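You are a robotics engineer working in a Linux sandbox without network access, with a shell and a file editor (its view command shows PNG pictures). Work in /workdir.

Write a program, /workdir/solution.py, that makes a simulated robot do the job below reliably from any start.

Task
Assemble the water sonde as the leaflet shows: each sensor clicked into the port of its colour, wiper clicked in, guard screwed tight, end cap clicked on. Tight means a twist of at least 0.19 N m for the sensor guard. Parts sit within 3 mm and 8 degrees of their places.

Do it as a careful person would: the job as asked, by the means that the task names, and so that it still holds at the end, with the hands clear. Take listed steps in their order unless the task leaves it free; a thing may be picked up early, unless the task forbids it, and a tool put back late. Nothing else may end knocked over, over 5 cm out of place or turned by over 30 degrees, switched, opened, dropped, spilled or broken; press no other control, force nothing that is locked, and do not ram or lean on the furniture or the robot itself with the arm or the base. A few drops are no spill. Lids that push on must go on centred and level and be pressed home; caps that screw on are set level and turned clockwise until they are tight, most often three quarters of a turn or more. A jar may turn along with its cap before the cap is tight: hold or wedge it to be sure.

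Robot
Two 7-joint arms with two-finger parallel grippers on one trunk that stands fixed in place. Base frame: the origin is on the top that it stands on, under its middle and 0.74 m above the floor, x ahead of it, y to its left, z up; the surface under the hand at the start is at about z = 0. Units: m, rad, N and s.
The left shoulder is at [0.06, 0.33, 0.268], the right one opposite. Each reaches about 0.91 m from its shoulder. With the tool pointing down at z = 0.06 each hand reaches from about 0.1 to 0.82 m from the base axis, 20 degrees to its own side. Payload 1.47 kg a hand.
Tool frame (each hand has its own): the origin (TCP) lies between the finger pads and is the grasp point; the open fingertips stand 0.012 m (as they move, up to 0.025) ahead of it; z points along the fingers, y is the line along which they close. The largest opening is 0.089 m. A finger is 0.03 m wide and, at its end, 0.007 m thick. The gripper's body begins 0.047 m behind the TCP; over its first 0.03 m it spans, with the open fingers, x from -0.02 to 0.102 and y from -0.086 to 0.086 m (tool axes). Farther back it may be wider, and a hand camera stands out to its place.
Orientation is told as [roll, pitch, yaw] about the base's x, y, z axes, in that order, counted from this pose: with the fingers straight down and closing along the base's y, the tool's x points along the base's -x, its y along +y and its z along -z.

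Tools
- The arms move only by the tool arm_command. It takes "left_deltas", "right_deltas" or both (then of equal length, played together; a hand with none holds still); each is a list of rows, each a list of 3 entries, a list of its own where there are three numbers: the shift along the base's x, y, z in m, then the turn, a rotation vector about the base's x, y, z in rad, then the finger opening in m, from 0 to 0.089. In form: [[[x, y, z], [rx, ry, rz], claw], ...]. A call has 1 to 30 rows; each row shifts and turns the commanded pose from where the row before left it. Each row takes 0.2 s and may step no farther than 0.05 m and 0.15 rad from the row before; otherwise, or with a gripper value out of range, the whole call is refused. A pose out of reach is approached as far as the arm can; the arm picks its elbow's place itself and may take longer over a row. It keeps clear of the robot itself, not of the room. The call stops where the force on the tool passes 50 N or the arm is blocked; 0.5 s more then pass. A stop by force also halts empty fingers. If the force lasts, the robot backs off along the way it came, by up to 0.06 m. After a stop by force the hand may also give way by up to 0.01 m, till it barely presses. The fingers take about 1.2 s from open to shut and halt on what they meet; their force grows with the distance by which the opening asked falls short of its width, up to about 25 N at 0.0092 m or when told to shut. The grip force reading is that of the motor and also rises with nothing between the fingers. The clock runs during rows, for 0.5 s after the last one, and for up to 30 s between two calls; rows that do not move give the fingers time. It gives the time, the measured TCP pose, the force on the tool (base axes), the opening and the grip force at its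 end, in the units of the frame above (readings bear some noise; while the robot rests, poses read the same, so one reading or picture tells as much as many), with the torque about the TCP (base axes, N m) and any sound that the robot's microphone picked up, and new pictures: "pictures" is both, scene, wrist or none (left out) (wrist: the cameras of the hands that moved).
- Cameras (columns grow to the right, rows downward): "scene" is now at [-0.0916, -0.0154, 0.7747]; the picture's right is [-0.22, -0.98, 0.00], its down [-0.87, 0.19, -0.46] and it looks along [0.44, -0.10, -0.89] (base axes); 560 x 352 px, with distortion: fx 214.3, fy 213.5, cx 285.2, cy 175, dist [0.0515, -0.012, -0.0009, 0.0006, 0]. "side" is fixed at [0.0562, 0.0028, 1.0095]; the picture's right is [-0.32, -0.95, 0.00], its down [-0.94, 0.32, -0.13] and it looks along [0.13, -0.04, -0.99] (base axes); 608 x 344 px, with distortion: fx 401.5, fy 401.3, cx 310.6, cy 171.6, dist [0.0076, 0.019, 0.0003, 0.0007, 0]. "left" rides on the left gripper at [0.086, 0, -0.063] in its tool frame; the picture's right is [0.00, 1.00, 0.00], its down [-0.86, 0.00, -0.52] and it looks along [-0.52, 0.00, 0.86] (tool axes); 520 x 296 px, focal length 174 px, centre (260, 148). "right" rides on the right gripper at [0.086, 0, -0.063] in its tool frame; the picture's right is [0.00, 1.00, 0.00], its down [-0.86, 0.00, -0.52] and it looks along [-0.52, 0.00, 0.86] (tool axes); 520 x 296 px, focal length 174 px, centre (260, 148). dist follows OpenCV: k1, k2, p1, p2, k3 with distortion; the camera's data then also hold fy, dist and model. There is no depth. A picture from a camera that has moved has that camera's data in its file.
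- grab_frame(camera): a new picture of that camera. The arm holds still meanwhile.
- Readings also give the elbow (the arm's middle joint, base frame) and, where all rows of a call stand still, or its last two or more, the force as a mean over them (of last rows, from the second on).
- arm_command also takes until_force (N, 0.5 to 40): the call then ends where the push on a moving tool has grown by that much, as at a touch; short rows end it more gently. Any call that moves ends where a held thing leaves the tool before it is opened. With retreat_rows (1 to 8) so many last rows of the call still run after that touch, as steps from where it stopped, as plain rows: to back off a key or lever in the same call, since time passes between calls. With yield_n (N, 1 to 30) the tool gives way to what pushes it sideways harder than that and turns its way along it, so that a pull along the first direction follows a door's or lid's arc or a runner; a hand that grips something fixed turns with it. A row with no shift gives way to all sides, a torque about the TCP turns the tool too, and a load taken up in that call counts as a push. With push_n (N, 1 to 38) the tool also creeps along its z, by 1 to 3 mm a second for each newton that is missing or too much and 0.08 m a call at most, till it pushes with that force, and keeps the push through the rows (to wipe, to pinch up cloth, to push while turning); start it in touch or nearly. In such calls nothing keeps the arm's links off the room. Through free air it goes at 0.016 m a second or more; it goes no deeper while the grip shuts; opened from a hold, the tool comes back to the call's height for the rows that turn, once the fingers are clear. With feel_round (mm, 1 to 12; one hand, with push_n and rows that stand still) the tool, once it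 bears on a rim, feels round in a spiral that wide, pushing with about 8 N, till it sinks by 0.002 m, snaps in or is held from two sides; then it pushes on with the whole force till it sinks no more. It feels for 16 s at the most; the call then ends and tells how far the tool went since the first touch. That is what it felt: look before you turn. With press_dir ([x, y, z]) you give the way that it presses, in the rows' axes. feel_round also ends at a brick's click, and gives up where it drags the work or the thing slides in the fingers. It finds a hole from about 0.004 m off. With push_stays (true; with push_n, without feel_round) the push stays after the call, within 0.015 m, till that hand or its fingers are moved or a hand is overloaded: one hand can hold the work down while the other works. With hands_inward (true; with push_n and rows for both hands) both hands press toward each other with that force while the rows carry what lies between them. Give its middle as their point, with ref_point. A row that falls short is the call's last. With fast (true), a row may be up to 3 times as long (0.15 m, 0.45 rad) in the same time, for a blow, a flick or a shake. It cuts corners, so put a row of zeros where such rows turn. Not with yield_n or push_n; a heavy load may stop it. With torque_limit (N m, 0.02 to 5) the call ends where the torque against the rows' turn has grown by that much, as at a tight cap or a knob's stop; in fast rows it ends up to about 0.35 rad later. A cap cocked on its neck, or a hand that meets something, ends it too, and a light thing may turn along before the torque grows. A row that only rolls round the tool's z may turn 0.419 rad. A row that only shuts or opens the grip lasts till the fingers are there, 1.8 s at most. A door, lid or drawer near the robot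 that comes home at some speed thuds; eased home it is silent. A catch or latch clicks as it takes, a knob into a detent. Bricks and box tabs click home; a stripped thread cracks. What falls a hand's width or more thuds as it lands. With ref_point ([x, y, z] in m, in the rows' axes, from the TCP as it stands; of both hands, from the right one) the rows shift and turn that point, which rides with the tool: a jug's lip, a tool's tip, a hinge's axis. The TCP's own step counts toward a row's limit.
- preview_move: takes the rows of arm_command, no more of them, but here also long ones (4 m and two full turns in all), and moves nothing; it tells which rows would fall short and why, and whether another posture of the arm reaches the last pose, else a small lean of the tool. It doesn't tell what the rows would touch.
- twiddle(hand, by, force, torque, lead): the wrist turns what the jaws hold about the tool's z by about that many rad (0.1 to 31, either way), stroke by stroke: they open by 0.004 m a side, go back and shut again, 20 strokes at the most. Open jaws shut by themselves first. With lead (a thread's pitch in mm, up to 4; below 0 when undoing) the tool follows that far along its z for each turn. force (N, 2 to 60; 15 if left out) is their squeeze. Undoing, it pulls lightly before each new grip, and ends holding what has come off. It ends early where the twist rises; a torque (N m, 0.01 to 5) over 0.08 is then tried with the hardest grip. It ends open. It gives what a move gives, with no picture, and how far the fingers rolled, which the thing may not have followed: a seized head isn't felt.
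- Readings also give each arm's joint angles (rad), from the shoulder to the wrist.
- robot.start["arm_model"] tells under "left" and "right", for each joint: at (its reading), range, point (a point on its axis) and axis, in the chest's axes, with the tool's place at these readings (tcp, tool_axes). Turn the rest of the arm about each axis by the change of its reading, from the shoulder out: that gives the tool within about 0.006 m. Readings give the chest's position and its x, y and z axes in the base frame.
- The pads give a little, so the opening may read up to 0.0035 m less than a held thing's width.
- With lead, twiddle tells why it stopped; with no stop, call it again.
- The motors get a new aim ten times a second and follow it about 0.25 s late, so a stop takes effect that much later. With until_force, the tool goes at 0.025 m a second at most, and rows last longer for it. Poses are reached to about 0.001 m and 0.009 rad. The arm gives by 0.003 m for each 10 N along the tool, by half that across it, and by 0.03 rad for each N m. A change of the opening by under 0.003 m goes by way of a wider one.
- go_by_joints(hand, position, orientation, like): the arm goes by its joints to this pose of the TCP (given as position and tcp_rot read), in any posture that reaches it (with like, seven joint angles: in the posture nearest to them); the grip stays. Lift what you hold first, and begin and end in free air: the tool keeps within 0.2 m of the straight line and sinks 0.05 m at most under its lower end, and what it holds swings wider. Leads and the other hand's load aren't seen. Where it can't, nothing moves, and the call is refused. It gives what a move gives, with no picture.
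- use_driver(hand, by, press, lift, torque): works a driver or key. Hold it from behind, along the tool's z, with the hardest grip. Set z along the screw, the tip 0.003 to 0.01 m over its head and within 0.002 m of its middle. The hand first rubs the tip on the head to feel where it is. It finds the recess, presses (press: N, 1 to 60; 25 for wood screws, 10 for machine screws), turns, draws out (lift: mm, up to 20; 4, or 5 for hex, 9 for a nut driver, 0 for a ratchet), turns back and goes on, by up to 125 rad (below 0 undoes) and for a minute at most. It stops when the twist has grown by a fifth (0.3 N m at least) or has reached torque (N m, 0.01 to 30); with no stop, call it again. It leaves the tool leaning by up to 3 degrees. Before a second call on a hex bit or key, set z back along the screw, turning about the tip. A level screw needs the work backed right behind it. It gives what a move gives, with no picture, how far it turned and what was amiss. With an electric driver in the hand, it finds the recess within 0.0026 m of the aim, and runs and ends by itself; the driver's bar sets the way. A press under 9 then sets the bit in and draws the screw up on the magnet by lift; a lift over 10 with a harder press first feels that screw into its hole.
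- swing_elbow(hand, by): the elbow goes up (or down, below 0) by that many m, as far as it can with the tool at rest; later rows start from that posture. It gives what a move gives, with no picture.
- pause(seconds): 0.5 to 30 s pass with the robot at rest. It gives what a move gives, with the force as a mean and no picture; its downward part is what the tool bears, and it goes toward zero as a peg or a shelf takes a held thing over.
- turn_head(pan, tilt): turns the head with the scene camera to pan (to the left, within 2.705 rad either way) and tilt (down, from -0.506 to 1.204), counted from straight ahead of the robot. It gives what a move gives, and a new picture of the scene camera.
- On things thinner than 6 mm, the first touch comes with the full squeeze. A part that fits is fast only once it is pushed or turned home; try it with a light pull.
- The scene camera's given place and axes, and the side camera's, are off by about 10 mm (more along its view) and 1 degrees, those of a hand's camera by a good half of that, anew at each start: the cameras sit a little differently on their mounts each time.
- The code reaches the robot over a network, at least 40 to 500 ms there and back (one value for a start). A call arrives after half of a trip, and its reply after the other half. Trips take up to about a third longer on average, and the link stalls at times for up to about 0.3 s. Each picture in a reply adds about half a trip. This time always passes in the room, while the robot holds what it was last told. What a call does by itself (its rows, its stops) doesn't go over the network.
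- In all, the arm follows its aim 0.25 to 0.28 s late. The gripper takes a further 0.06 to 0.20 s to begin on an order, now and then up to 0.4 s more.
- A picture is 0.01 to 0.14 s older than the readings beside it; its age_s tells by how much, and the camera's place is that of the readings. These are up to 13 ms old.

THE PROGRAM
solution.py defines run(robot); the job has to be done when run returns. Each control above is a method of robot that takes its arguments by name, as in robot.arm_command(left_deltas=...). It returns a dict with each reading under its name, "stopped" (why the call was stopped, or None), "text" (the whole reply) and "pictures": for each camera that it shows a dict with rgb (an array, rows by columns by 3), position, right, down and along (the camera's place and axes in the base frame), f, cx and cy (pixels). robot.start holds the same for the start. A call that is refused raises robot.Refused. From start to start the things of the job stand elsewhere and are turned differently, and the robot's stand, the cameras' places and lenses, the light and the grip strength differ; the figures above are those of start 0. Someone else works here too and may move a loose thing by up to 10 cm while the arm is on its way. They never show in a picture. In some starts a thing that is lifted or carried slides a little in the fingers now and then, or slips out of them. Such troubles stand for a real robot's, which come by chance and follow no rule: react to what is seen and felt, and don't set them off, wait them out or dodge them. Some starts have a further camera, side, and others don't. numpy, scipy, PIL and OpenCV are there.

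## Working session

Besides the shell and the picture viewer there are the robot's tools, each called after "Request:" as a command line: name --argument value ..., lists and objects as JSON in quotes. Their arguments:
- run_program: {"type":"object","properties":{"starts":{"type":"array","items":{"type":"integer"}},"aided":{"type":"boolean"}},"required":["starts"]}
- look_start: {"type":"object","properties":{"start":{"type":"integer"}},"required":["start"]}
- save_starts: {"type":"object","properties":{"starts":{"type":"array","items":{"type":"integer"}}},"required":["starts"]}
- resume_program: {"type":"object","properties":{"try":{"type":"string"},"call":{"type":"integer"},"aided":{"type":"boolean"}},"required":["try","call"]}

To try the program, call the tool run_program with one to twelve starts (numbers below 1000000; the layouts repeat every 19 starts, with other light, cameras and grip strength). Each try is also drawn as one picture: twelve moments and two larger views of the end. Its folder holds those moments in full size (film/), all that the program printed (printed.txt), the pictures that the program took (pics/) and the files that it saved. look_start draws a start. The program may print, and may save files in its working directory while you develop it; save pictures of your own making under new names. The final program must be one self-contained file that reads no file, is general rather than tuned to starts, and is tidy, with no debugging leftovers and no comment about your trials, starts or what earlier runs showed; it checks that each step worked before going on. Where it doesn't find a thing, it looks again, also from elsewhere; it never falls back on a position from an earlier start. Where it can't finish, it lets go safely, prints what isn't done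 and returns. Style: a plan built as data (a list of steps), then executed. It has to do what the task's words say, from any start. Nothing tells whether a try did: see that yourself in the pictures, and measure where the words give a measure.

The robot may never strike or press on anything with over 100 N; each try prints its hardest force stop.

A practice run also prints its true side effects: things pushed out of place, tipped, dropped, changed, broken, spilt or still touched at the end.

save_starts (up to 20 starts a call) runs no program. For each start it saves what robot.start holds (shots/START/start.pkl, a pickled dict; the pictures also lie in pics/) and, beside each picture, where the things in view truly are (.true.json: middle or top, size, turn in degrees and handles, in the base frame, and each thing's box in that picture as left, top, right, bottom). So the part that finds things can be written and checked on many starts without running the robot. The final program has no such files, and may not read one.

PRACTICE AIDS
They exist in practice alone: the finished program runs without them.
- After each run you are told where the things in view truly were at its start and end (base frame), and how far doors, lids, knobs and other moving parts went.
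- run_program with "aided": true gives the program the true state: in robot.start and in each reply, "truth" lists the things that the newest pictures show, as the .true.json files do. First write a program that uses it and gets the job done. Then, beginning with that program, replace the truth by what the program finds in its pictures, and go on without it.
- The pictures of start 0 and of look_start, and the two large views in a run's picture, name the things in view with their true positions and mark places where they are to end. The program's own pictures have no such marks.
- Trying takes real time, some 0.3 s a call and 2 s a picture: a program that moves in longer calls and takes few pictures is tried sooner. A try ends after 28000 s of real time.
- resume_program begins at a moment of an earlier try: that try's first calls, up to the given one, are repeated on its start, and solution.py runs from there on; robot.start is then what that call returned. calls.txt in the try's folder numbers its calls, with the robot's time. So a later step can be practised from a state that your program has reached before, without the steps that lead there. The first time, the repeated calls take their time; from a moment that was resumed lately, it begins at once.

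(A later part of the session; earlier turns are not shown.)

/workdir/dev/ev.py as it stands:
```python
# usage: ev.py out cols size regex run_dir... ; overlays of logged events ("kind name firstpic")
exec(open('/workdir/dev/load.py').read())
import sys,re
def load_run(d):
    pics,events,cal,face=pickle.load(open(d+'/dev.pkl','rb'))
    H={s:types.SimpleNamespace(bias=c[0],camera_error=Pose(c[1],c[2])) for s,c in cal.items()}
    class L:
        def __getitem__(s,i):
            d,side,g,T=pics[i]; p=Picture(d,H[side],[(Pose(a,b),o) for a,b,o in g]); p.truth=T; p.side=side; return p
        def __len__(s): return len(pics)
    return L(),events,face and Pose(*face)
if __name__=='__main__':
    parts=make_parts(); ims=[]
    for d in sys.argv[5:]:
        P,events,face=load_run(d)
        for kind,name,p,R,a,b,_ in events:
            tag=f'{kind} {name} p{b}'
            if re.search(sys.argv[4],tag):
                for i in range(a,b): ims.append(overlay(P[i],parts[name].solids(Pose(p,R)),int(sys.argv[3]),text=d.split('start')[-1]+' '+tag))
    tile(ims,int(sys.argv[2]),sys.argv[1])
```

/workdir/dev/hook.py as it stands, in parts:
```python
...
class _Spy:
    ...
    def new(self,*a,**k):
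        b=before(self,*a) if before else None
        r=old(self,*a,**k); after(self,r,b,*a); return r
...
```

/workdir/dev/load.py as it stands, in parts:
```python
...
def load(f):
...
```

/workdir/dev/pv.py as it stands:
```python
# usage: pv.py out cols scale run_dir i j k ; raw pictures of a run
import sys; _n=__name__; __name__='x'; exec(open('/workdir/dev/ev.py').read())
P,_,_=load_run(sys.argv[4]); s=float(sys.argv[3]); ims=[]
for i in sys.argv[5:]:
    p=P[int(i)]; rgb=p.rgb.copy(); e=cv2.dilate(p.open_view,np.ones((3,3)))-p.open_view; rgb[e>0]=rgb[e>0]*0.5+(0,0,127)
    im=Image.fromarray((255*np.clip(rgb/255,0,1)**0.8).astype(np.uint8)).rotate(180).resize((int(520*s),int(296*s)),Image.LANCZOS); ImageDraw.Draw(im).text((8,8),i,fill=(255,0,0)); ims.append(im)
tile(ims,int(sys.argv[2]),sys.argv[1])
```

```bash
cd /workdir && ls runs/014_start3 runs/014_start3/film | head -40; cat runs/014_start3/printed.txt; sed -n 254,262p runs/014_start3/calls.txt | cut -c1-600; for s in 0 4 6 7 8 10 12 14; do echo == $s; grep -E "inspect|put left|HITCH|FEEL|STOP|FORCE|found (guard|end cap|wiper)|after.*yaw" runs/014_start$s/dev.log | cut -c1-200 | sed 's/   */ /g'; done
```

```text
runs/014_start3:
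calls.txt
dev.log
dev.pkl
film
film.png
pics
printed.txt
solution.py

runs/014_start3/film:
00_0s.png
01_37s.png
02_82s.png
03_140s.png
04_199s.png
05_283s.png
06_399s.png
07_548s.png
08_758s.png
09_888s.png
10_1046s.png
11_1221s.png
While trying to set the guard on its thread: the guard slipped out of the fingers.
While trying to set the guard on its thread: the guard slipped out of the fingers.
While trying to set the guard on its thread: the guard could not be stood upright.
While trying to set the guard on its thread: the guard could not be stood upright.
Not done: set the guard on its thread; screw the guard tight; click the end cap on; take the hands away.
254 621.3 s arm_command
255 621.6 s grab_frame
256 624.2 s arm_command
257 626.1 s arm_command
258 628.5 s arm_command
259 632.9 s arm_command
260 635.4 s arm_command
261 640.7 s arm_command
262 641.1 s grab_frame
== 0
 151.5 c66 p26 inspect n43 q0.66 foot moved [-1.6 0.7 -1. ] rot [-1.1 -1.6 -6.3] at [ 240. -105. 179.] tilt 2.0 | err [ 0.2 -0.3 1.9] T0 Y-60.0
 163.4 c72 p26 put left 0.5 mm, off [ 0.3 -0.3] F [0.3 0. 0.4] at [ 241. -107. 132.] tilt 0.2 | err [ 0.7 -0.2 0.7] T0 Y-60.0
 208.2 c97 p35 inspect n1 q0.83 foot moved [-1.1 -0. -0.6] rot [ 0. -1.2 -0. ] at [240. -83. 218.] tilt 0.9 | err [-0.3 0.3 2. ] T1 Y-105.0
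 219.8 c103 p35 put left 0.8 mm, off [ 0. -0.2] F [-0.6 1.7 0.1] at [240. -84. 135.] tilt 0.1 | err [ 0.4 -0.8 1.1] T0 Y-105.0
 265.5 c128 p44 inspect n1 q0.69 foot moved [-1. 0. -0.9] rot [-0. -1.2 -0.4] at [265. -83. 223.] tilt 1.2 | err [-0. 0.2 2.3] T0 Y0.0
 277.2 c134 p44 put left 0.5 mm, off [0.3 0.7] F [0.7 1. 0.5] at [264. -83. 138.] tilt 0.0 | err [ 0. -0.1 0.7] T0 Y0.0
 324.0 c159 p53 inspect n1 q0.84 foot moved [-1.4 -0. -0.3] rot [ 0. -0.8 0.2] at [ 264. -106. 232.] tilt 0.6 | err [-0.3 0.7 1.4] T0 Y-105.0
 336.1 c165 p53 put left 0.5 mm, off [0.3 0.3] F [ 0.7 -0.5 0.6] at [ 264. -107. 141.] tilt 0.1 | err [-0. 0.3 0.7] T0 Y-105.0
 352.7 c176 p58 found wiper at [252. 92. 68.] tilt 0.0 yaw -89 | err [ 0.1 -0.8 0.2] T0 Y-90.0
 382.9 c190 p62 inspect n1 q0.84 foot moved [-1.2 -0. -0.7] rot [ 0. -0.6 1.5] at [ 252. -103. 249.] tilt 0.7 yaw -91 | err [-0.7 -0.8 0.4] T0 Y-90.0
 395.4 c196 p62 put left -0.1 mm, off [-0. 0.2] F [0.9 0.2 0.3] at [ 252. -103. 150.] tilt 0.2 yaw -90 | err [ 0.1 -0.8 0.1] T0 Y-90.0
 399.2 c200 p64 after at [ 252. -103. 150.] tilt 0.0 yaw -90 | err [-0. -0.9 0.2] T0 Y-90.0
 416.4 c207 p67 found guard at [ 270. -256. 69.] tilt 0.0 | err [ 0.3 -0.5 0.2] T0 Y87.0
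 446.1 c221 p71 inspect n1 q0.79 foot moved [-1.6 -0. 0.5] rot [-0. -0.2 3.3] at [252. -96. 275.] tilt 0.3 | err [0.1 0.2 0.5] T1 Y162.0
 458.4 c227 p71 put left 0.3 mm, off [-0.2 2.1] F [ 1.7 3.6 -2.7] at [252. -94. 160.] tilt 0.6 | err [-0.4 1.1 1. ] T0 Y162.0
 699.7 c349 p86 found end cap at [ 188. -384. 23.] tilt 0.0 | err [ 0.3 -0.2 -1.5] T0 Y-56.0
 720.9 c358 p88 HITCH the end cap is not between the fingers
 752.8 c372 p94 found end cap at [ 221. -327. 23.] tilt 0.0 | err [ 0.4 -0.1 -1.2] T0 Y-55.0
 785.6 c387 p98 inspect n43 q0.59 foot moved [-2.4 -0. -0.7] rot [0.5 2.4 0.7] at [252. -96. 247.] tilt 2.3 | err [-1.2 -0.7 -0.1] T0 Y4.0
 797.6 c393 p98 put left -4.3 mm, off [0.2 1.5] F [-0.5 -0.3 0.1] at [252. -94. 218.] tilt 0.2 | err [ 0.2 1.2 -3.9] T0 Y4.0
== 4
 158.0 c66 p26 inspect n1 q0.67 foot moved [-2.4 -0. -1.4] rot [-0. -2.8 0.1] at [241. 47. 181.] tilt 2.8 | err [-0.1 -0.1 2. ] T0 Y-90.0
 169.2 c72 p26 put left -0.1 mm, off [0.4 0. ] F [ 1. 1.1 -0.1] at [240. 43. 131.] tilt 0.1 | err [ 0.4 -0. 0. ] T0 Y-90.0
 221.2 c97 p35 inspect n1 q0.71 foot moved [-0.9 -0. -0.1] rot [ 0.1 -1.4 0.5] at [242. 67. 215.] tilt 1.2 | err [-0.3 -0.3 1. ] T0 Y120.0
 233.6 c103 p35 put left 0.3 mm, off [0.5 0.2] F [0.7 1.3 1.4] at [240. 67. 134.] tilt 0.1 | err [ 0.4 -0.4 0.4] T0 Y120.0
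 253.5 c114 p40 HITCH the yellow sensor lies where no hand can grip it
 271.8 c121 p43 HITCH the yellow sensor lies where no hand can grip it
 291.8 c129 p46 HITCH the yellow sensor lies where no hand can grip it
 310.6 c136 p49 HITCH the yellow sensor lies where no hand can grip it
== 6
 168.2 c70 p28 inspect n1 q0.76 foot moved [-3.3 -0. -0.2] rot [ 0. -3. 0.2] at [291. -5. 179.] tilt 2.9 | err [-0.3 0.2 0.3] T0 Y-75.0
 179.8 c76 p28 put left 0.0 mm, off [-0.2 -0.2] F [-0.4 0.8 1.2] at [290. -7. 131.] tilt 0.3 | err [ 0.5 -0.3 -0. ] T0 Y-75.0
 232.2 c101 p37 inspect n1 q0.75 foot moved [-2. -0. -1.1] rot [ 0. -2.4 -0.3] at [292. 19. 216.] tilt 2.3 | err [ 0. -0. 0.7] T0 Y-105.0
 245.1 c107 p37 put left -0.6 mm, off [-0.4 -0.3] F [-1.1 0.8 0.5] at [290. 16. 133.] tilt 0.3 | err [ 0.4 -1.1 -0.6] T0 Y-105.0
 296.3 c132 p46 inspect n43 q0.63 foot moved [-1. 0.2 0. ] rot [-0.3 -1.6 -2.2] at [314. 19. 222.] tilt 1.7 | err [1.2 0.1 1.4] T0 Y7.0
 311.4 c138 p46 put left 1.0 mm, off [0.2 0.5] F [-0.2 0.8 1.4] at [314. 17. 138.] tilt 0.2 | err [ 0.3 -0.3 0.9] T0 Y8.0
 363.6 c163 p55 inspect n1 q0.80 foot moved [-1.9 0. -0.6] rot [-0. -1.9 -1. ] at [314. -4. 234.] tilt 1.8 | err [-0.4 -0.1 0.9] T0 Y-105.0
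 377.0 c169 p55 put left -0.3 mm, off [-0.3 -0. ] F [-0.3 0.6 0. ] at [314. -7. 140.] tilt 0.1 | err [-0.4 -0.1 -0.3] T0 Y-105.0
 397.1 c180 p60 found wiper at [302. 192. 68.] tilt 0.0 yaw -91 | err [ 0.3 -1. -0.4] T0 Y-90.0
 429.6 c194 p64 inspect n1 q0.93 foot moved [-0.9 0. 0.6] rot [-0. -0.1 -0.2] at [303. 1. 249.] tilt 0.2 yaw -90 | err [ 0.4 -0.3 -1.4] T0 Y-89.0
 443.3 c200 p64 put left -0.4 mm, off [ 0. -0.] F [0.1 0.2 0.3] at [302. -3. 150.] tilt 0.1 yaw -90 | err [ 0.2 -1. -0.5] T0 Y-89.0
 447.5 c204 p66 after at [302. -3. 150.] tilt 0.0 yaw -90 | err [ 0.3 -1. -0.1] T0 Y-89.0
 465.6 c211 p69 found guard at [ 226. -138. 69.] tilt 0.0 | err [ 0.6 -0.3 -0.2] T0 Y50.0
 493.5 c225 p73 inspect n1 q0.90 foot moved [-1.3 -0. -0.4] rot [ 0. -0.3 3.4] at [299. 3. 273.] tilt 0.6 | err [ 0.3 -0.3 0.2] T1 Y80.0
 507.2 c231 p73 put left -0.1 mm, off [-0.9 0.4] F [-0.1 3.4 -3.7] at [302. 5. 159.] tilt 0.3 | err [-0.4 0.1 0.3] T0 Y80.0
 715.0 c333 p80 found end cap at [ 361. -166. 24.] tilt 0.0 | err [ 0.8 -0.3 0.1] T0 Y-96.0
 749.1 c348 p84 inspect n43 q0.53 foot moved [ 0.4 0.1 -1.6] rot [-0.3 0.1 4.6] at [302. 4. 247.] tilt 0.2 | err [0.4 1.6 2.2] T0 Y-81.0
 762.3 c354 p84 put left 0.0 mm, off [-0.2 1.5] F [0. 2.3 0.5] at [302. 6. 222.] tilt 0.1 | err [0.2 1. 0.2] T0 Y-81.0
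== 7
 158.3 c66 p26 inspect n43 q0.64 foot moved [-3.3 -0.5 -0.9] rot [ 1. -3.1 -5.8] at [239. -5. 180.] tilt 3.3 | err [-0.7 0.5 1.2] T1 Y-75.0
 171.2 c72 p26 put left 0.2 mm, off [ 0.6 -0.2] F [-0.3 0.3 1.8] at [241. -6. 131.] tilt 0.0 | err [0.5 0.6 0.5] T0 Y-75.0
 222.0 c97 p35 inspect n1 q0.66 foot moved [-2. 0. -0.2] rot [-0.2 -2.1 -0.8] at [238. 18. 217.] tilt 2.2 | err [-0.5 0.9 1.4] T0 Y-105.0
 234.1 c103 p35 put left 0.3 mm, off [0.5 0. ] F [2.4 2.9 1.8] at [240. 17. 135.] tilt 0.1 | err [0.4 0. 0.6] T0 Y-105.0
 285.0 c128 p44 inspect n43 q0.48 foot moved [-1.5 -0. -1.4] rot [ 0. -0.4 0. ] at [261. 18. 226.] tilt 0.6 | err [-1.2 -0.1 2. ] T1 Y0.0
 299.8 c134 p44 put left -0.1 mm, off [ 0. -1.] F [ 1. -0.1 0.2] at [263. 16. 137.] tilt 0.3 | err [-0.7 -0.7 0.1] T0 Y0.0
 340.3 c153 p51 HITCH the blue sensor is not between the fingers
 376.9 c169 p56 HITCH the blue sensor is not between the fingers
 413.8 c185 p61 HITCH the blue sensor is not between the fingers
 450.4 c201 p66 HITCH the blue sensor is not between the fingers
== 8
 153.1 c70 p28 inspect n43 q0.53 foot moved [-1.6 -0.3 -2.5] rot [ 0.4 -5.2 2.6] at [291. 42. 183.] tilt 4.8 | err [ 1.6 -1.4 2.6] T1 Y-60.0
 164.6 c76 p28 put left 0.3 mm, off [ 0.1 -0.2] F [-0.8 -0.7 1.1] at [291. 43. 131.] tilt 0.2 | err [ 0.8 -0. 0.1] T0 Y-60.0
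 212.4 c101 p37 inspect n1 q0.71 foot moved [-1.9 -0. -0.6] rot [ 0. -2.2 0.9] at [289. 68. 215.] tilt 2.1 | err [0.2 0.3 0.9] T0 Y-105.0
 223.7 c107 p37 put left -0.0 mm, off [-0.5 0. ] F [-3. 0.2 2.4] at [290. 66. 134.] tilt 0.1 | err [ 0.3 -0.5 -0.2] T0 Y-105.0
 269.9 c132 p46 inspect n1 q0.67 foot moved [-0.3 -0. -1.4] rot [ 0. -0.5 -0. ] at [314. 69. 224.] tilt 0.6 | err [ 1.1 -0.3 2. ] T1 Y-15.0
 281.4 c138 p46 put left 0.2 mm, off [-0.7 0.4] F [0. 0.5 1. ] at [314. 67. 137.] tilt 0.3 | err [-0.4 -0.2 0. ] T0 Y-15.0
 330.6 c163 p55 inspect n1 q0.75 foot moved [-3.6 -0. 0.2] rot [ 0. -2.2 1.3] at [313. 47. 232.] tilt 2.1 | err [0.3 0.5 0.4] T0 Y-105.0
 342.5 c169 p55 put left 0.2 mm, off [-0.5 -0.1] F [-0.8 0.9 0.6] at [313. 43. 140.] tilt 0.1 | err [-0.5 0.1 0. ] T0 Y-105.0
 362.2 c180 p60 found wiper at [302. 242. 67.] tilt 0.0 yaw -92 | err [ 0.3 -1. -0.6] T0 Y-92.0
 395.1 c194 p64 inspect n1 q0.78 foot moved [-1.6 0. 0.8] rot [ 0. -0.3 -1.1] at [303. 49. 246.] tilt 0.4 yaw -89 | err [ 0.3 -0. -1.1] T0 Y-90.0
 407.5 c200 p64 put left -0.3 mm, off [-0.1 0.1] F [-0.3 0.1 0.7] at [302. 47. 149.] tilt 0.1 yaw -90 | err [ 0.2 -0.7 -0.5] T0 Y-90.0
 411.3 c204 p66 after at [302. 47. 150.] tilt 0.0 yaw -90 | err [ 0.4 -0.7 -0.2] T0 Y-90.0
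 426.4 c211 p69 found guard at [219. 212. 68.] tilt 0.0 | err [ 0.4 -0.3 -0.7] T0 Y139.0
 454.0 c225 p73 inspect n1 q0.82 foot moved [-0.8 -0. 0.4] rot [ 0.2 -0.5 1.2] at [303. 55. 276.] tilt 0.2 | err [-0.2 -0.8 -1. ] T0 Y94.0
 465.8 c231 p73 put left 7.3 mm, off [-0. -1.4] F [-0.6 0.3 -1.8] at [302. 54. 167.] tilt 0.2 | err [ 0.2 -0.5 -0.4] T0 Y94.0
 483.6 c232 p73 FEEL [-0.9 0. -0.2]
 666.8 c325 p78 found end cap at [ 399. -121. 23.] tilt 0.0 | err [ 0.6 -0. -1.2] T0 Y166.0
 699.0 c340 p82 inspect n43 q0.53 foot moved [ 1.5 -0.2 -3.5] rot [0.7 1.9 1.4] at [304. 55. 250.] tilt 2.2 | err [-0.2 1.3 1.8] T0 Y-164.0
 711.2 c346 p82 put left -1.5 mm, off [-0.4 1.5] F [-0.4 0.5 1.4] at [302. 56. 221.] tilt 0.6 | err [-0.2 1.2 -1.5] T0 Y-164.0
== 10
 169.6 c76 p30 inspect n43 q0.58 foot moved [-2.3 -0.9 -2.3] rot [ 1.3 -4.8 8.2] at [ 291. -109. 182.] tilt 5.0 | err [-0.1 0.1 3.2] T0 Y-60.0
 182.7 c82 p30 put left -0.1 mm, off [-0.2 0.1] F [-0.5 0.6 0.6] at [ 290. -106. 131.] tilt 0.2 | err [-0.1 0.7 0.4] T0 Y-60.0
 230.1 c107 p39 inspect n1 q0.77 foot moved [-2.8 -0. -1.4] rot [ 0. -2.4 -0.1] at [291. -83. 218.] tilt 2.4 | err [-0. 1.1 2.2] T1 Y-105.0
 242.0 c113 p39 put left -0.7 mm, off [ 0.3 -0.1] F [0.2 0.4 1.2] at [290. -83. 134.] tilt 0.1 | err [ 0.3 -0.1 -0.1] T0 Y-105.0
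 288.8 c138 p48 inspect n43 q0.64 foot moved [-0.7 0.1 -1. ] rot [-0.2 -1.1 -3.5] at [314. -85. 226.] tilt 1.3 | err [ 0.5 -0.6 1.9] T0 Y0.0
 303.1 c144 p48 put left 0.4 mm, off [ 0.1 -0.2] F [-0.1 0.7 0. ] at [314. -83. 138.] tilt 0.1 | err [-0.3 -0.3 0.9] T0 Y0.0
 351.6 c169 p57 inspect n1 q0.68 foot moved [-2.1 0. -1.2] rot [-0. -2. -0.2] at [ 314. -108. 234.] tilt 1.9 | err [-0.1 0.6 2.6] T0 Y-105.0
 363.9 c175 p57 put left 0.0 mm, off [ 0.5 -0.2] F [0.2 0.4 0.6] at [ 314. -107. 141.] tilt 0.1 | err [-0.1 0.4 0.5] T0 Y-105.0
 381.8 c186 p62 found wiper at [302. 93. 68.] tilt 0.0 yaw -88 | err [-0. -0.4 -0.3] T0 Y-90.0
 412.6 c200 p66 inspect n1 q0.81 foot moved [-1.1 -0. -0.2] rot [ 0. 0.2 -0.9] at [ 302. -103. 249.] tilt 0.2 yaw -88 | err [-0.2 0.7 -0.7] T0 Y-91.0
 425.7 c206 p66 put left -1.1 mm, off [ 0.4 -0.7] F [-0.1 -0.4 0.8] at [ 302. -103. 149.] tilt 0.1 yaw -89 | err [ 0.3 -0.9 -0.6] T0 Y-91.0
 429.4 c210 p68 after at [ 302. -102. 151.] tilt 0.0 yaw -90 | err [-0.2 -0.2 0.5] T0 Y-91.0
 449.4 c218 p71 found guard at [ 281. -495. 29.] tilt 90.6 | err [-0.3 1.1 0.1] T90 Y177.0
 492.1 c234 p75 inspect n43 q0.62 foot moved [59.9 -1.1 26.3] rot [-0.4 40.9 3.3] TAKEN at [ 430. -324. 284.] tilt 41.4 | err [ 1.6 -0.1 2.2] T44 Y-69.0
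 517.0 c242 p75 put left 2.6 mm, off [1.2 0.4] F [ 0.4 -0.7 -2.4] at [ 413. -335. 72.] tilt 0.3 | err [2.7 0.5 1.6] T2 Y-71.0
 550.6 c257 p81 found guard at [ 409. -262. 69.] tilt 0.0 | err [-0.5 0.5 0.5] T0 Y-70.0
 581.0 c271 p85 inspect n1 q0.71 foot moved [ 1.9 -0. -0.1] rot [ 0. 0.3 -2.5] at [300. -93. 277.] tilt 0.6 | err [ 0.6 1. -0.1] T0 Y5.0
 593.9 c277 p85 put left -0.3 mm, off [ 0.7 -0.8] F [ 1.7 -2.9 -0.5] at [303. -96. 160.] tilt 0.2 | err [ 0.7 -0.7 0.7] T0 Y5.0
 819.9 c398 p96 found end cap at [ 339. -322. 24.] tilt 0.0 | err [0.2 0.6 0.2] T0 Y-172.0
 852.2 c413 p100 inspect n43 q0.44 foot moved [-1.8 0.2 -2. ] rot [-0.8 -3.2 0.1] at [302. -97. 249.] tilt 3.5 | err [-0.9 -1.6 2.7] T0 Y-127.0
 863.6 c419 p100 put left -0.8 mm, off [ 0.8 -0.7] F [ 2.5 -0.5 -0.3] at [303. -95. 222.] tilt 0.2 | err [ 0.6 -0.4 -0.1] T0 Y-127.0
== 12
 153.9 c70 p28 inspect n43 q0.63 foot moved [-1.6 0.1 -2.8] rot [-0.1 -4.2 -0.7] at [289. 42. 183.] tilt 4.2 | err [-0.1 -0.7 3.4] T1 Y-61.0
 165.8 c76 p28 put left -0.1 mm, off [0.6 0.1] F [-0.1 0.1 -0.1] at [291. 43. 131.] tilt 0.1 | err [0.6 0.3 0.1] T0 Y-60.0
 213.8 c101 p37 inspect n1 q0.72 foot moved [-2.6 0. -0.6] rot [-0. -2.2 0.2] at [288. 67. 215.] tilt 2.3 | err [-0.1 1. 1.4] T0 Y-105.0
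 224.9 c107 p37 put left 0.2 mm, off [0.3 0.1] F [0.1 0.9 0.4] at [290. 67. 134.] tilt 0.1 | err [ 0.3 -0.5 0.4] T0 Y-105.0
 272.1 c132 p46 inspect n1 q0.72 foot moved [-0.8 -0. -1.7] rot [ 0. -1.3 0.7] at [313. 70. 224.] tilt 1.3 | err [ 0.5 -0.3 2.6] T1 Y0.0
 283.7 c138 p46 put left -0.3 mm, off [0.3 0.7] F [0.4 0.2 1.2] at [314. 67. 137.] tilt 0.2 | err [-0.2 -0.1 -0.1] T0 Y0.0
 332.6 c163 p55 inspect n1 q0.75 foot moved [-2.9 0. -0.3] rot [-0. -2.5 0. ] at [313. 47. 234.] tilt 2.4 | err [-0.5 1.1 0.7] T0 Y-105.0
 344.5 c169 p55 put left -0.1 mm, off [0. 0.1] F [-0.1 0. 0.9] at [313. 43. 140.] tilt 0.1 | err [-0.6 0.1 0.1] T0 Y-105.0
 364.1 c180 p60 found wiper at [301. 242. 68.] tilt 0.0 yaw -91 | err [-0.6 -0.9 -0.1] T0 Y-90.0
 396.9 c194 p64 inspect n1 q0.85 foot moved [-1.1 0. -0. ] rot [-0. -0.3 0.8] at [301. 49. 251.] tilt 0.3 yaw -91 | err [-0.9 0.3 0.4] T0 Y-89.0
 409.0 c200 p64 put left 0.0 mm, off [0. 0.] F [-0.1 0.4 0.3] at [302. 47. 150.] tilt 0.2 yaw -90 | err [-0.1 -0.8 0.2] T0 Y-89.0
 412.6 c204 p66 after at [302. 47. 150.] tilt 0.0 yaw -90 | err [-0.3 -0.7 0.2] T0 Y-89.0
 429.2 c211 p69 found guard at [ 362. -153. 69.] tilt 0.0 | err [-0.2 -0.3 0.1] T0 Y159.0
 455.4 c225 p73 inspect n1 q0.79 foot moved [ 0.6 -0.2 -1. ] rot [ 0.1 -2. 1.7] at [300. 57. 281.] tilt 1.2 | err [0.2 2.5 0.9] T1 Y-142.0
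 467.7 c231 p73 put left -0.2 mm, off [0.6 0.9] F [ 2.4 1.2 -2.2] at [302. 55. 159.] tilt 0.7 | err [ 0.3 -0. 0.4] T0 Y-142.0
 668.8 c341 p80 found end cap at [ 304. -273. 19.] tilt 16.6 | err [-0.7 -0.6 -1.4] T15 Y-52.0
 704.0 c356 p84 inspect n43 q0.50 foot moved [ 2.6 0. -1.8] rot [-0.4 23.2 -0.9] TAKEN at [299. 51. 245.] tilt 23.5 | err [-1. -1.6 -0.4] T2 Y20.0
 715.2 c362 p84 put left 5.6 mm, off [-0.8 -2.1] F [-2.6 -2.8 0.7] at [301. 53. 228.] tilt 0.6 | err [-1.1 -2.2 0.1] T20 Y18.0
 725.3 c363 p84 STOP stopped in row 3 (right hand): it sank and bears again, or is held from two sides; the commanded pose is now the measured one
 725.3 c363 p84 FEEL [-2.8 -3.9 2.5]
 725.3 c363 p84 HITCH the end cap sits too badly in the fingers
 740.7 c368 p86 inspect n1 q0.68 foot moved [-1.1 0.1 0.5] rot [-0.3 -9.9 0.1] TAKEN at [ 324. -186. 247.] tilt 9.9 | err [-1.8 -0.6 -0.2] T19 Y-12.0
 762.8 c376 p86 put left 3.3 mm, off [1.4 0.2] F [-0.7 -0.3 1.3] at [ 323. -185. 27.] tilt 0.2 | err [-1. -0.1 -0.9] T9 Y-11.0
 791.1 c386 p89 found end cap at [ 323. -185. 23.] tilt 0.0 | err [ 0.1 -0.3 -0.6] T0 Y-12.0
 822.4 c401 p93 inspect n43 q0.49 foot moved [-3.1 0. -6.4] rot [ -0.1 -17.1 0.1] TAKEN at [300. 56. 253.] tilt 17.1 | err [1. 0.9 5. ] T0 Y18.0
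 833.8 c407 p93 put left 7.7 mm, off [1.3 2.1] F [1.3 1.4 0.8] at [303. 57. 230.] tilt 0.9 | err [-0.2 -0.3 5.1] T15 Y17.0
 842.2 c408 p93 STOP stopped in row 3 (right hand): it sank and bears again, or is held from two sides; the commanded pose is now the measured one
 842.2 c408 p93 FEEL [1.4 1.9 7.3]
 842.2 c408 p93 HITCH the end cap sits too badly in the fingers
 856.7 c413 p95 inspect n43 q0.57 foot moved [ 1.3 -0.1 4.2] rot [ 0.1 11.1 1.8] TAKEN at [ 323. -184. 244.] tilt 11.2 | err [-0.5 0.5 0.5] T15 Y-73.0
 879.7 c421 p95 put left 2.6 mm, off [0.5 0. ] F [-0.9 0.7 0.4] at [ 322. -185. 26.] tilt 0.2 | err [-0.7 0.8 0.4] T3 Y-72.0
 908.9 c431 p98 found end cap at [ 323. -187. 24.] tilt 0.0 | err [-0.4 -0.7 -0.4] T0 Y-73.0
 940.1 c446 p102 inspect n43 q0.50 foot moved [-1.5 0. 0.9] rot [-0.1 2.4 -0. ] at [303. 52. 243.] tilt 2.6 | err [-1.2 -1.7 -2. ] T0 Y-43.0
 951.4 c452 p102 put left -0.9 mm, off [0.4 0.2] F [ 0.4 -0.3 1.1] at [302. 55. 221.] tilt 0.5 | err [-0. -0.1 -0.5] T0 Y-43.0
== 14
 158.6 c71 p28 inspect n43 q0.62 foot moved [-3.2 -0.2 -1. ] rot [ 0.3 -4.6 2.2] at [290. -57. 183.] tilt 4.6 | err [-0.3 -0.4 1.7] T0 Y-75.0
 171.3 c77 p28 put left 0.1 mm, off [-0.3 0.3] F [0.5 1.6 1.1] at [290. -57. 131.] tilt 0.2 | err [0.4 0.3 0.1] T0 Y-75.0
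 219.2 c102 p37 inspect n1 q0.69 foot moved [-0.9 -0. -1.1] rot [ 0. -1.5 0.3] at [289. -35. 217.] tilt 1.5 | err [-0.4 0. 1.3] T0 Y-105.0
 231.0 c108 p37 put left -0.5 mm, off [-0.5 0.1] F [-1.1 0.2 1.3] at [290. -33. 134.] tilt 0.1 | err [ 0.3 -0.5 -0.5] T0 Y-105.0
 278.7 c133 p46 inspect n43 q0.61 foot moved [-0.2 0.2 -1.5] rot [-0.2 -1. -1.7] at [313. -32. 226.] tilt 1.1 | err [1.2 0.1 2.2] T0 Y0.0
 292.9 c139 p46 put left -0.3 mm, off [-0.3 0.3] F [1. 0.7 0.6] at [314. -33. 137.] tilt 0.2 | err [-0. -0.3 -0.3] T0 Y0.0
 342.9 c164 p55 inspect n1 q0.76 foot moved [-1.9 0. -0. ] rot [-0. -0.7 -0.2] at [313. -56. 233.] tilt 0.8 | err [0. 1.1 0.7] T0 Y-105.0
 355.1 c170 p55 put left -0.1 mm, off [-0.1 -0. ] F [ 0.3 0.8 -0.2] at [314. -57. 140.] tilt 0.2 | err [-0.1 -0. -0.1] T0 Y-105.0
 374.9 c181 p60 found wiper at [302. 142. 67.] tilt 0.0 yaw -90 | err [ 0.3 -0.7 -1.1] T0 Y-90.0
 407.4 c195 p64 inspect n1 q0.81 foot moved [ 0.1 -0. -0. ] rot [0. 0.4 0.1] at [302. -52. 250.] tilt 0.7 yaw -90 | err [-0.2 0.2 -1.1] T0 Y-90.0
 420.3 c201 p64 put left -1.2 mm, off [-0.7 0.4] F [-1.1 1.2 0.4] at [302. -53. 149.] tilt 0.3 yaw -90 | err [-0.1 -0.6 -1.2] T0 Y-90.0
 424.2 c205 p66 after at [302. -53. 150.] tilt 0.0 yaw -90 | err [ 0.4 -0.7 0. ] T0 Y-90.0
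 441.6 c212 p69 found guard at [ 368. -315. 69.] tilt 0.0 | err [ 0.5 -0.1 -0.1] T0 Y100.0
 470.8 c226 p73 inspect n43 q0.70 foot moved [-0.7 2.1 -1.5] rot [ -1.7 -2. -15.3] TAKEN at [306. -43. 274.] tilt 2.4 | err [-0.9 2. 1. ] T1 Y-170.0
 484.8 c232 p73 put left 8.4 mm, off [ 0.4 -0.3] F [-0.3 0.3 -2.9] at [303. -45. 168.] tilt 0.2 | err [-1.1 2.6 0.9] T1 Y-170.0
 497.0 c233 p73 STOP stopped in row 3 (right hand): it sank and bears again, or is held from two sides; the commanded pose is now the measured one
 497.0 c233 p73 FEEL [-0.7 -1.7 1.8]
 691.8 c333 p78 found end cap at [ 200. -236. 20.] tilt 19.5 | err [ 0.4 -0.2 -0.6] T18 Y-169.0
 727.2 c348 p82 inspect n43 q0.62 foot moved [-2.1 -0.6 -0.2] rot [-1.1 -0.7 -6.1] at [300. -46. 247.] tilt 2.9 | err [-1.1 -0.7 0.2] T3 Y146.0
 740.0 c354 p82 put left -1.2 mm, off [-1. -0.2] F [-0.5 -0.6 0.8] at [301. -45. 221.] tilt 0.5 | err [-0.5 -0.4 -0.9] T0 Y146.0
```

```bash
cd /workdir && python dev/ev.py a.png 6 260 "inspect end cap" runs/014_start0 runs/014_start6 runs/014_start8 runs/014_start10 runs/014_start14 runs/014_start12 && python dev/pv.py b.png 2 1.5 runs/014_start1 80 81 26 27
```

```text
(no output)
```

View /workdir/view/a.png

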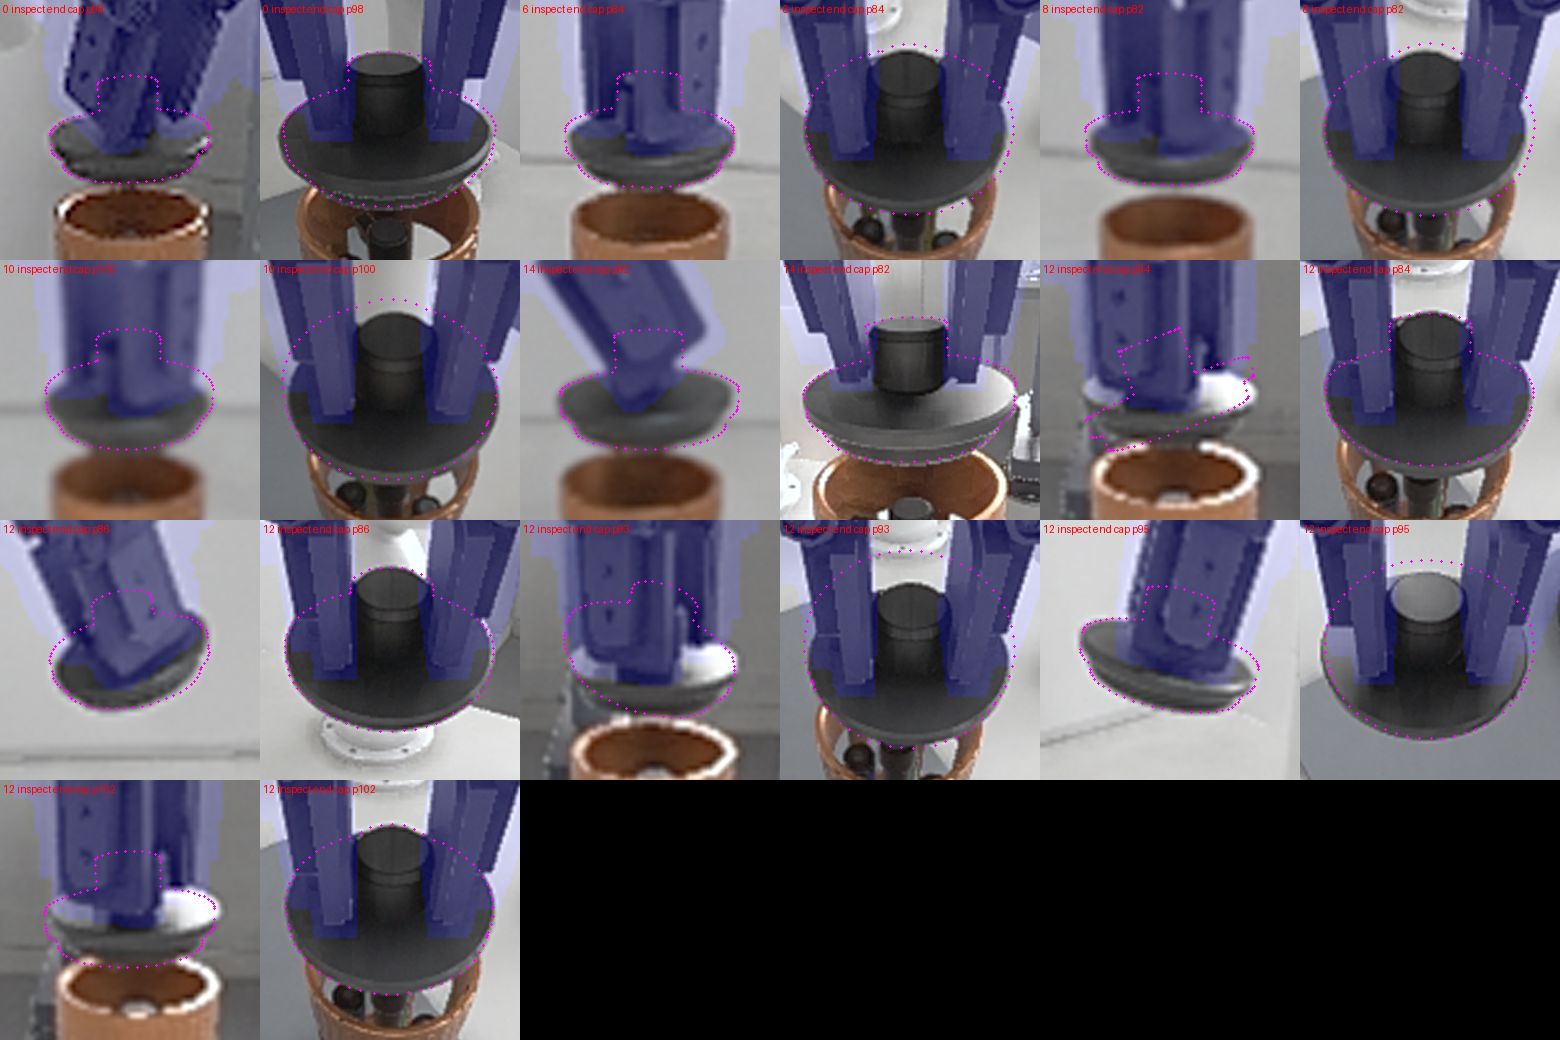

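View /workdir/view/b.png

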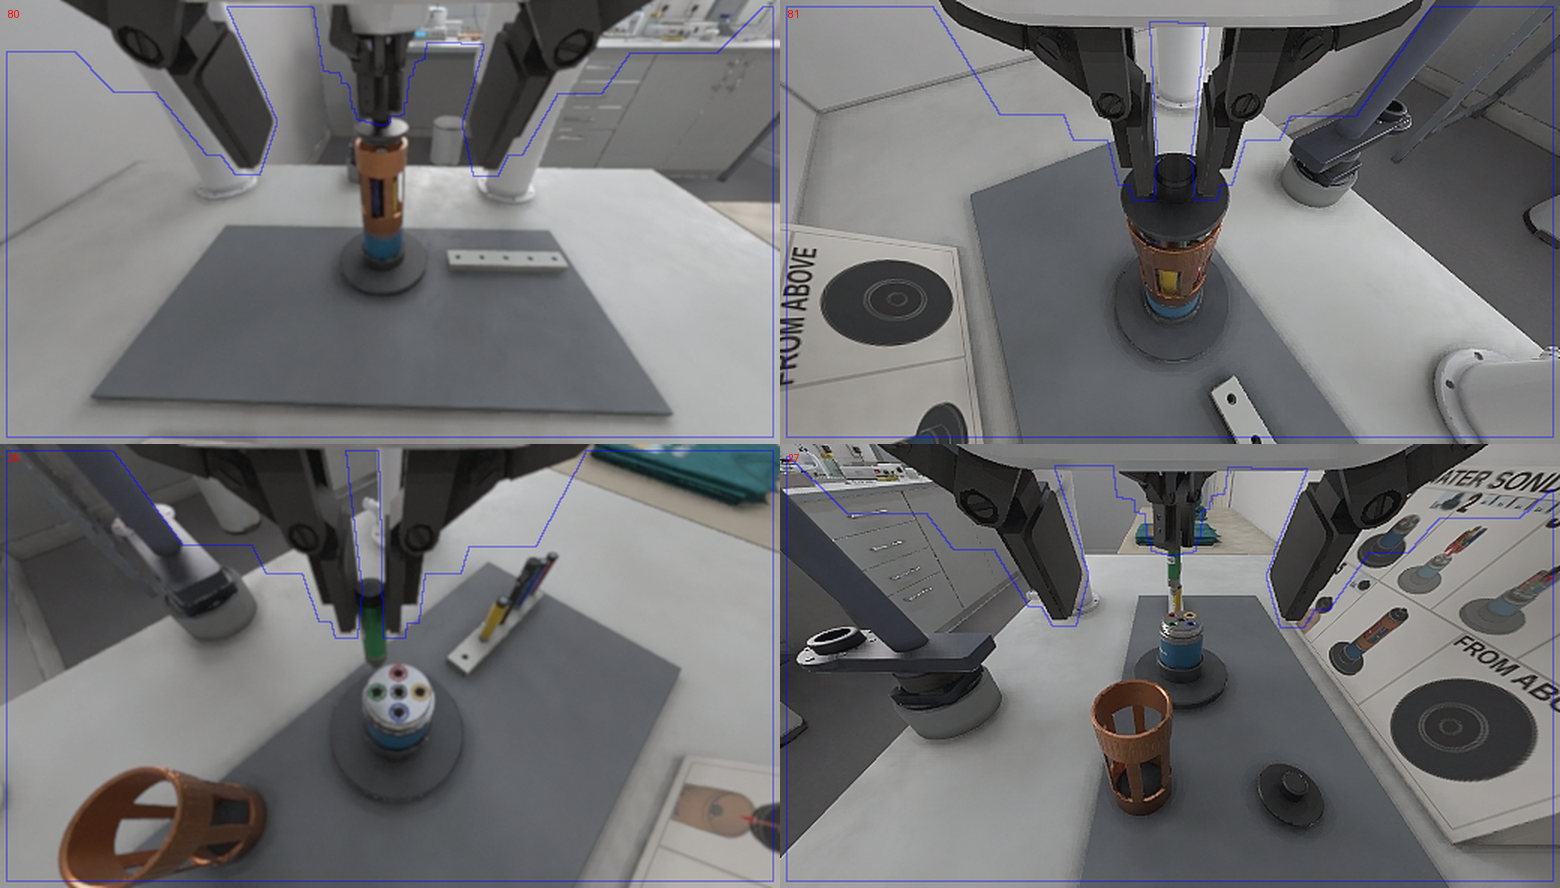

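```bash
cd /workdir && grep -E "there|grasp" runs/014_start7/dev.log | cut -c1-120 | tail -12; python dev/ev.py a.png 6 260 "there blue sensor p(50|51)|inspect (green|yellow)" runs/014_start7 runs/014_start0 && python dev/ev.py b.png 4 380 "(inspect|after) wiper" runs/014_start1 runs/014_start0
```

```text
 329.5 c147 p50   there blue sensor 0.92
 329.5 c147 p50   there guard 0.00
 340.3 c153 p51   there blue sensor 0.00
 366.0 c163 p55   there blue sensor 0.92
 366.0 c163 p55   there guard 0.00
 376.9 c169 p56   there blue sensor 0.00
 402.8 c179 p60   there blue sensor 0.91
 402.8 c179 p60   there guard 0.00
 413.8 c185 p61   there blue sensor 0.00
 439.2 c195 p65   there blue sensor 0.89
 439.2 c195 p65   there guard 0.00
 450.4 c201 p66   there blue sensor 0.00
```

View /workdir/view/a.png

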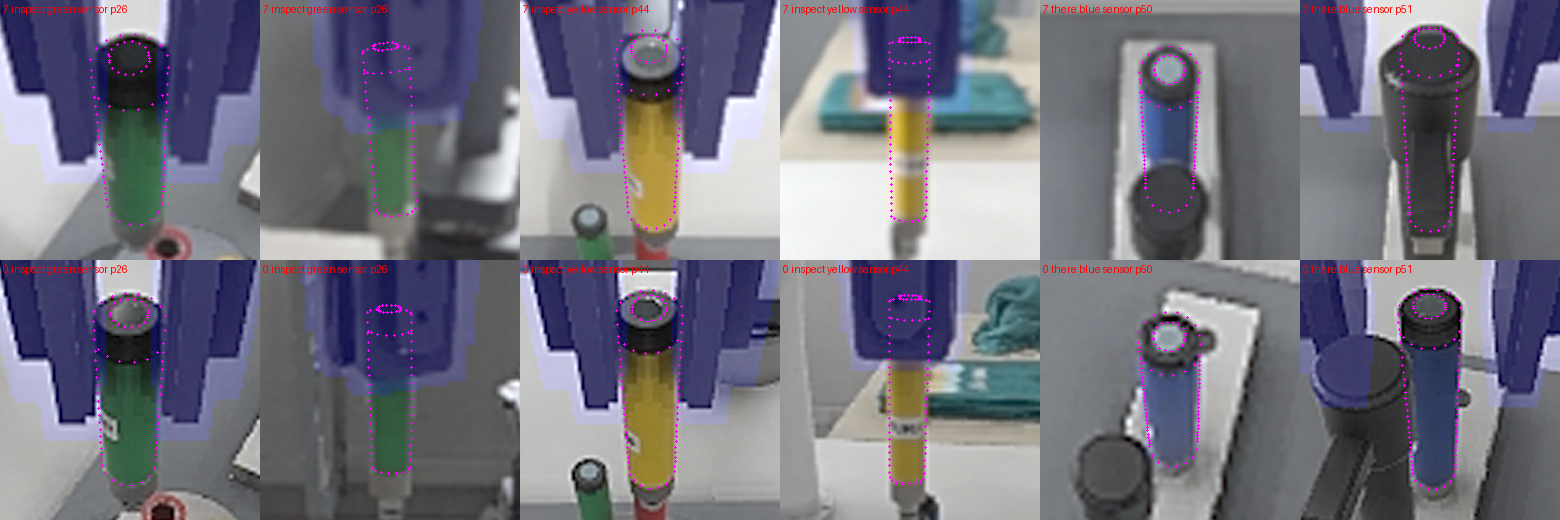

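View /workdir/view/b.png

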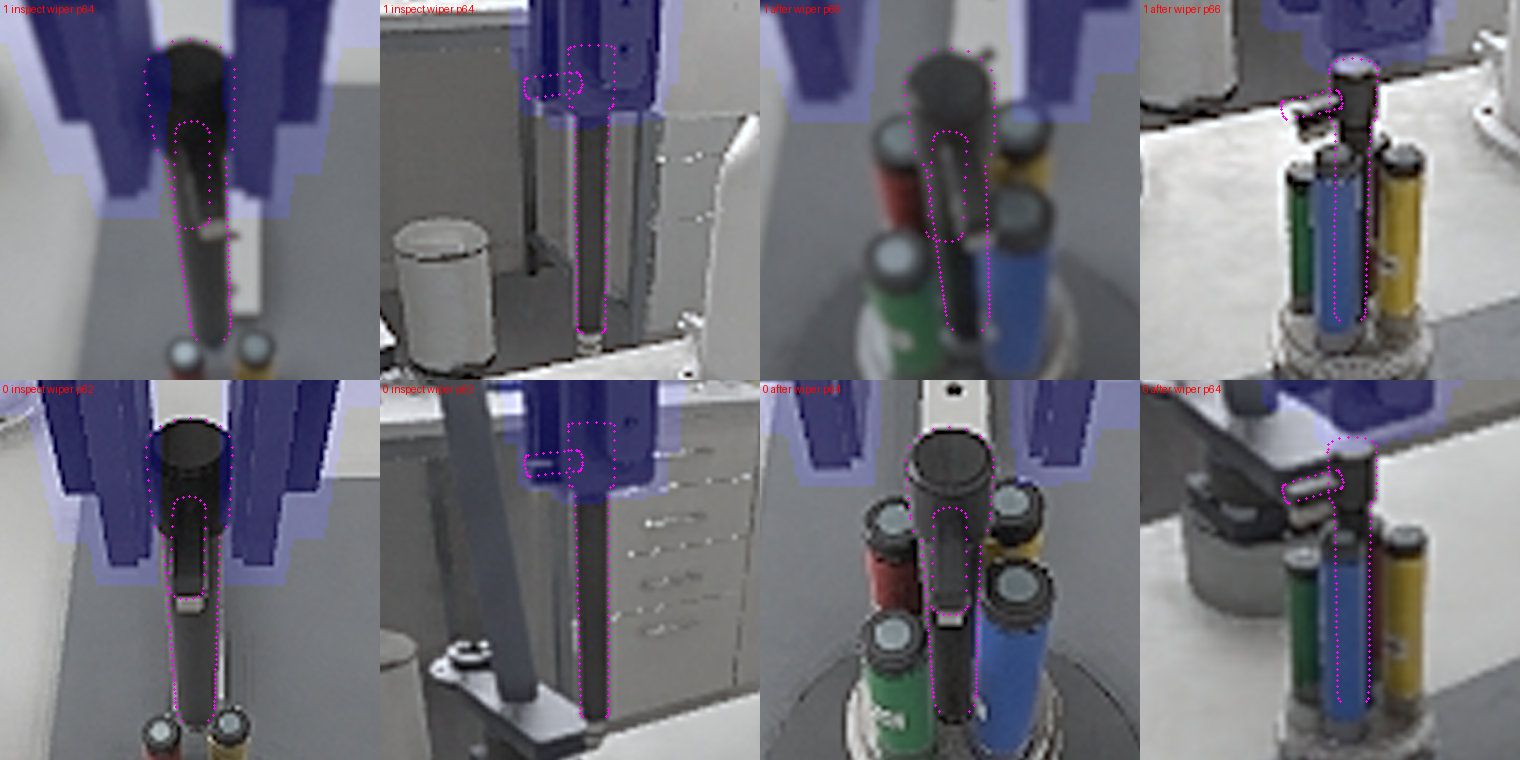

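```bash
cd /workdir
python dev/ev.py a.png 3 500 "inspect end cap" runs/014_start14 runs/014_start0 && python - <<'E'
from PIL import Image
im=Image.open('/workdir/view/a.png'); o=Image.new('RGB',(1000,500)); o.paste(im.crop((500,0,1000,500)),(0,0)); o.paste(im.crop((0,500,500,1000)),(500,0)); o.save('/workdir/view/a.png')
E
python - <<'E'
import pickle
p,e,c,f=pickle.load(open('/workdir/runs/014_start14/dev.pkl','rb'))
print(p[81][3]['end cap'],p[81][3]['wiper'],p[20][3]['end cap']); print(f)
E
nproc
```

```text
{'name': 'end cap', 'centre': [0.301, -0.045, 0.247], 'size': [0.059, 0.059, 0.028], 'yaw': 146.0, 'tilt': 3, 'foot_top_z': [0.231, 0.263]} {'name': 'wiper', 'centre': [0.302, -0.052, 0.15], 'size': [0.03, 0.015, 0.106], 'yaw': -89.0, 'tilt': 0, 'foot_top_z': [0.097, 0.203]} {'name': 'end cap', 'centre': [0.2, -0.236, 0.021], 'size': [0.059, 0.059, 0.028], 'yaw': -169.0, 'tilt': 19, 'foot_top_z': [-0.003, 0.046]}
(array([ 0.30240598, -0.0452175 ,  0.10851069]), array([[-0.00631216,  0.99998008,  0.        ],
       [-0.99998008, -0.00631216,  0.        ],
       [ 0.        ,  0.        ,  1.        ]]))
2
```

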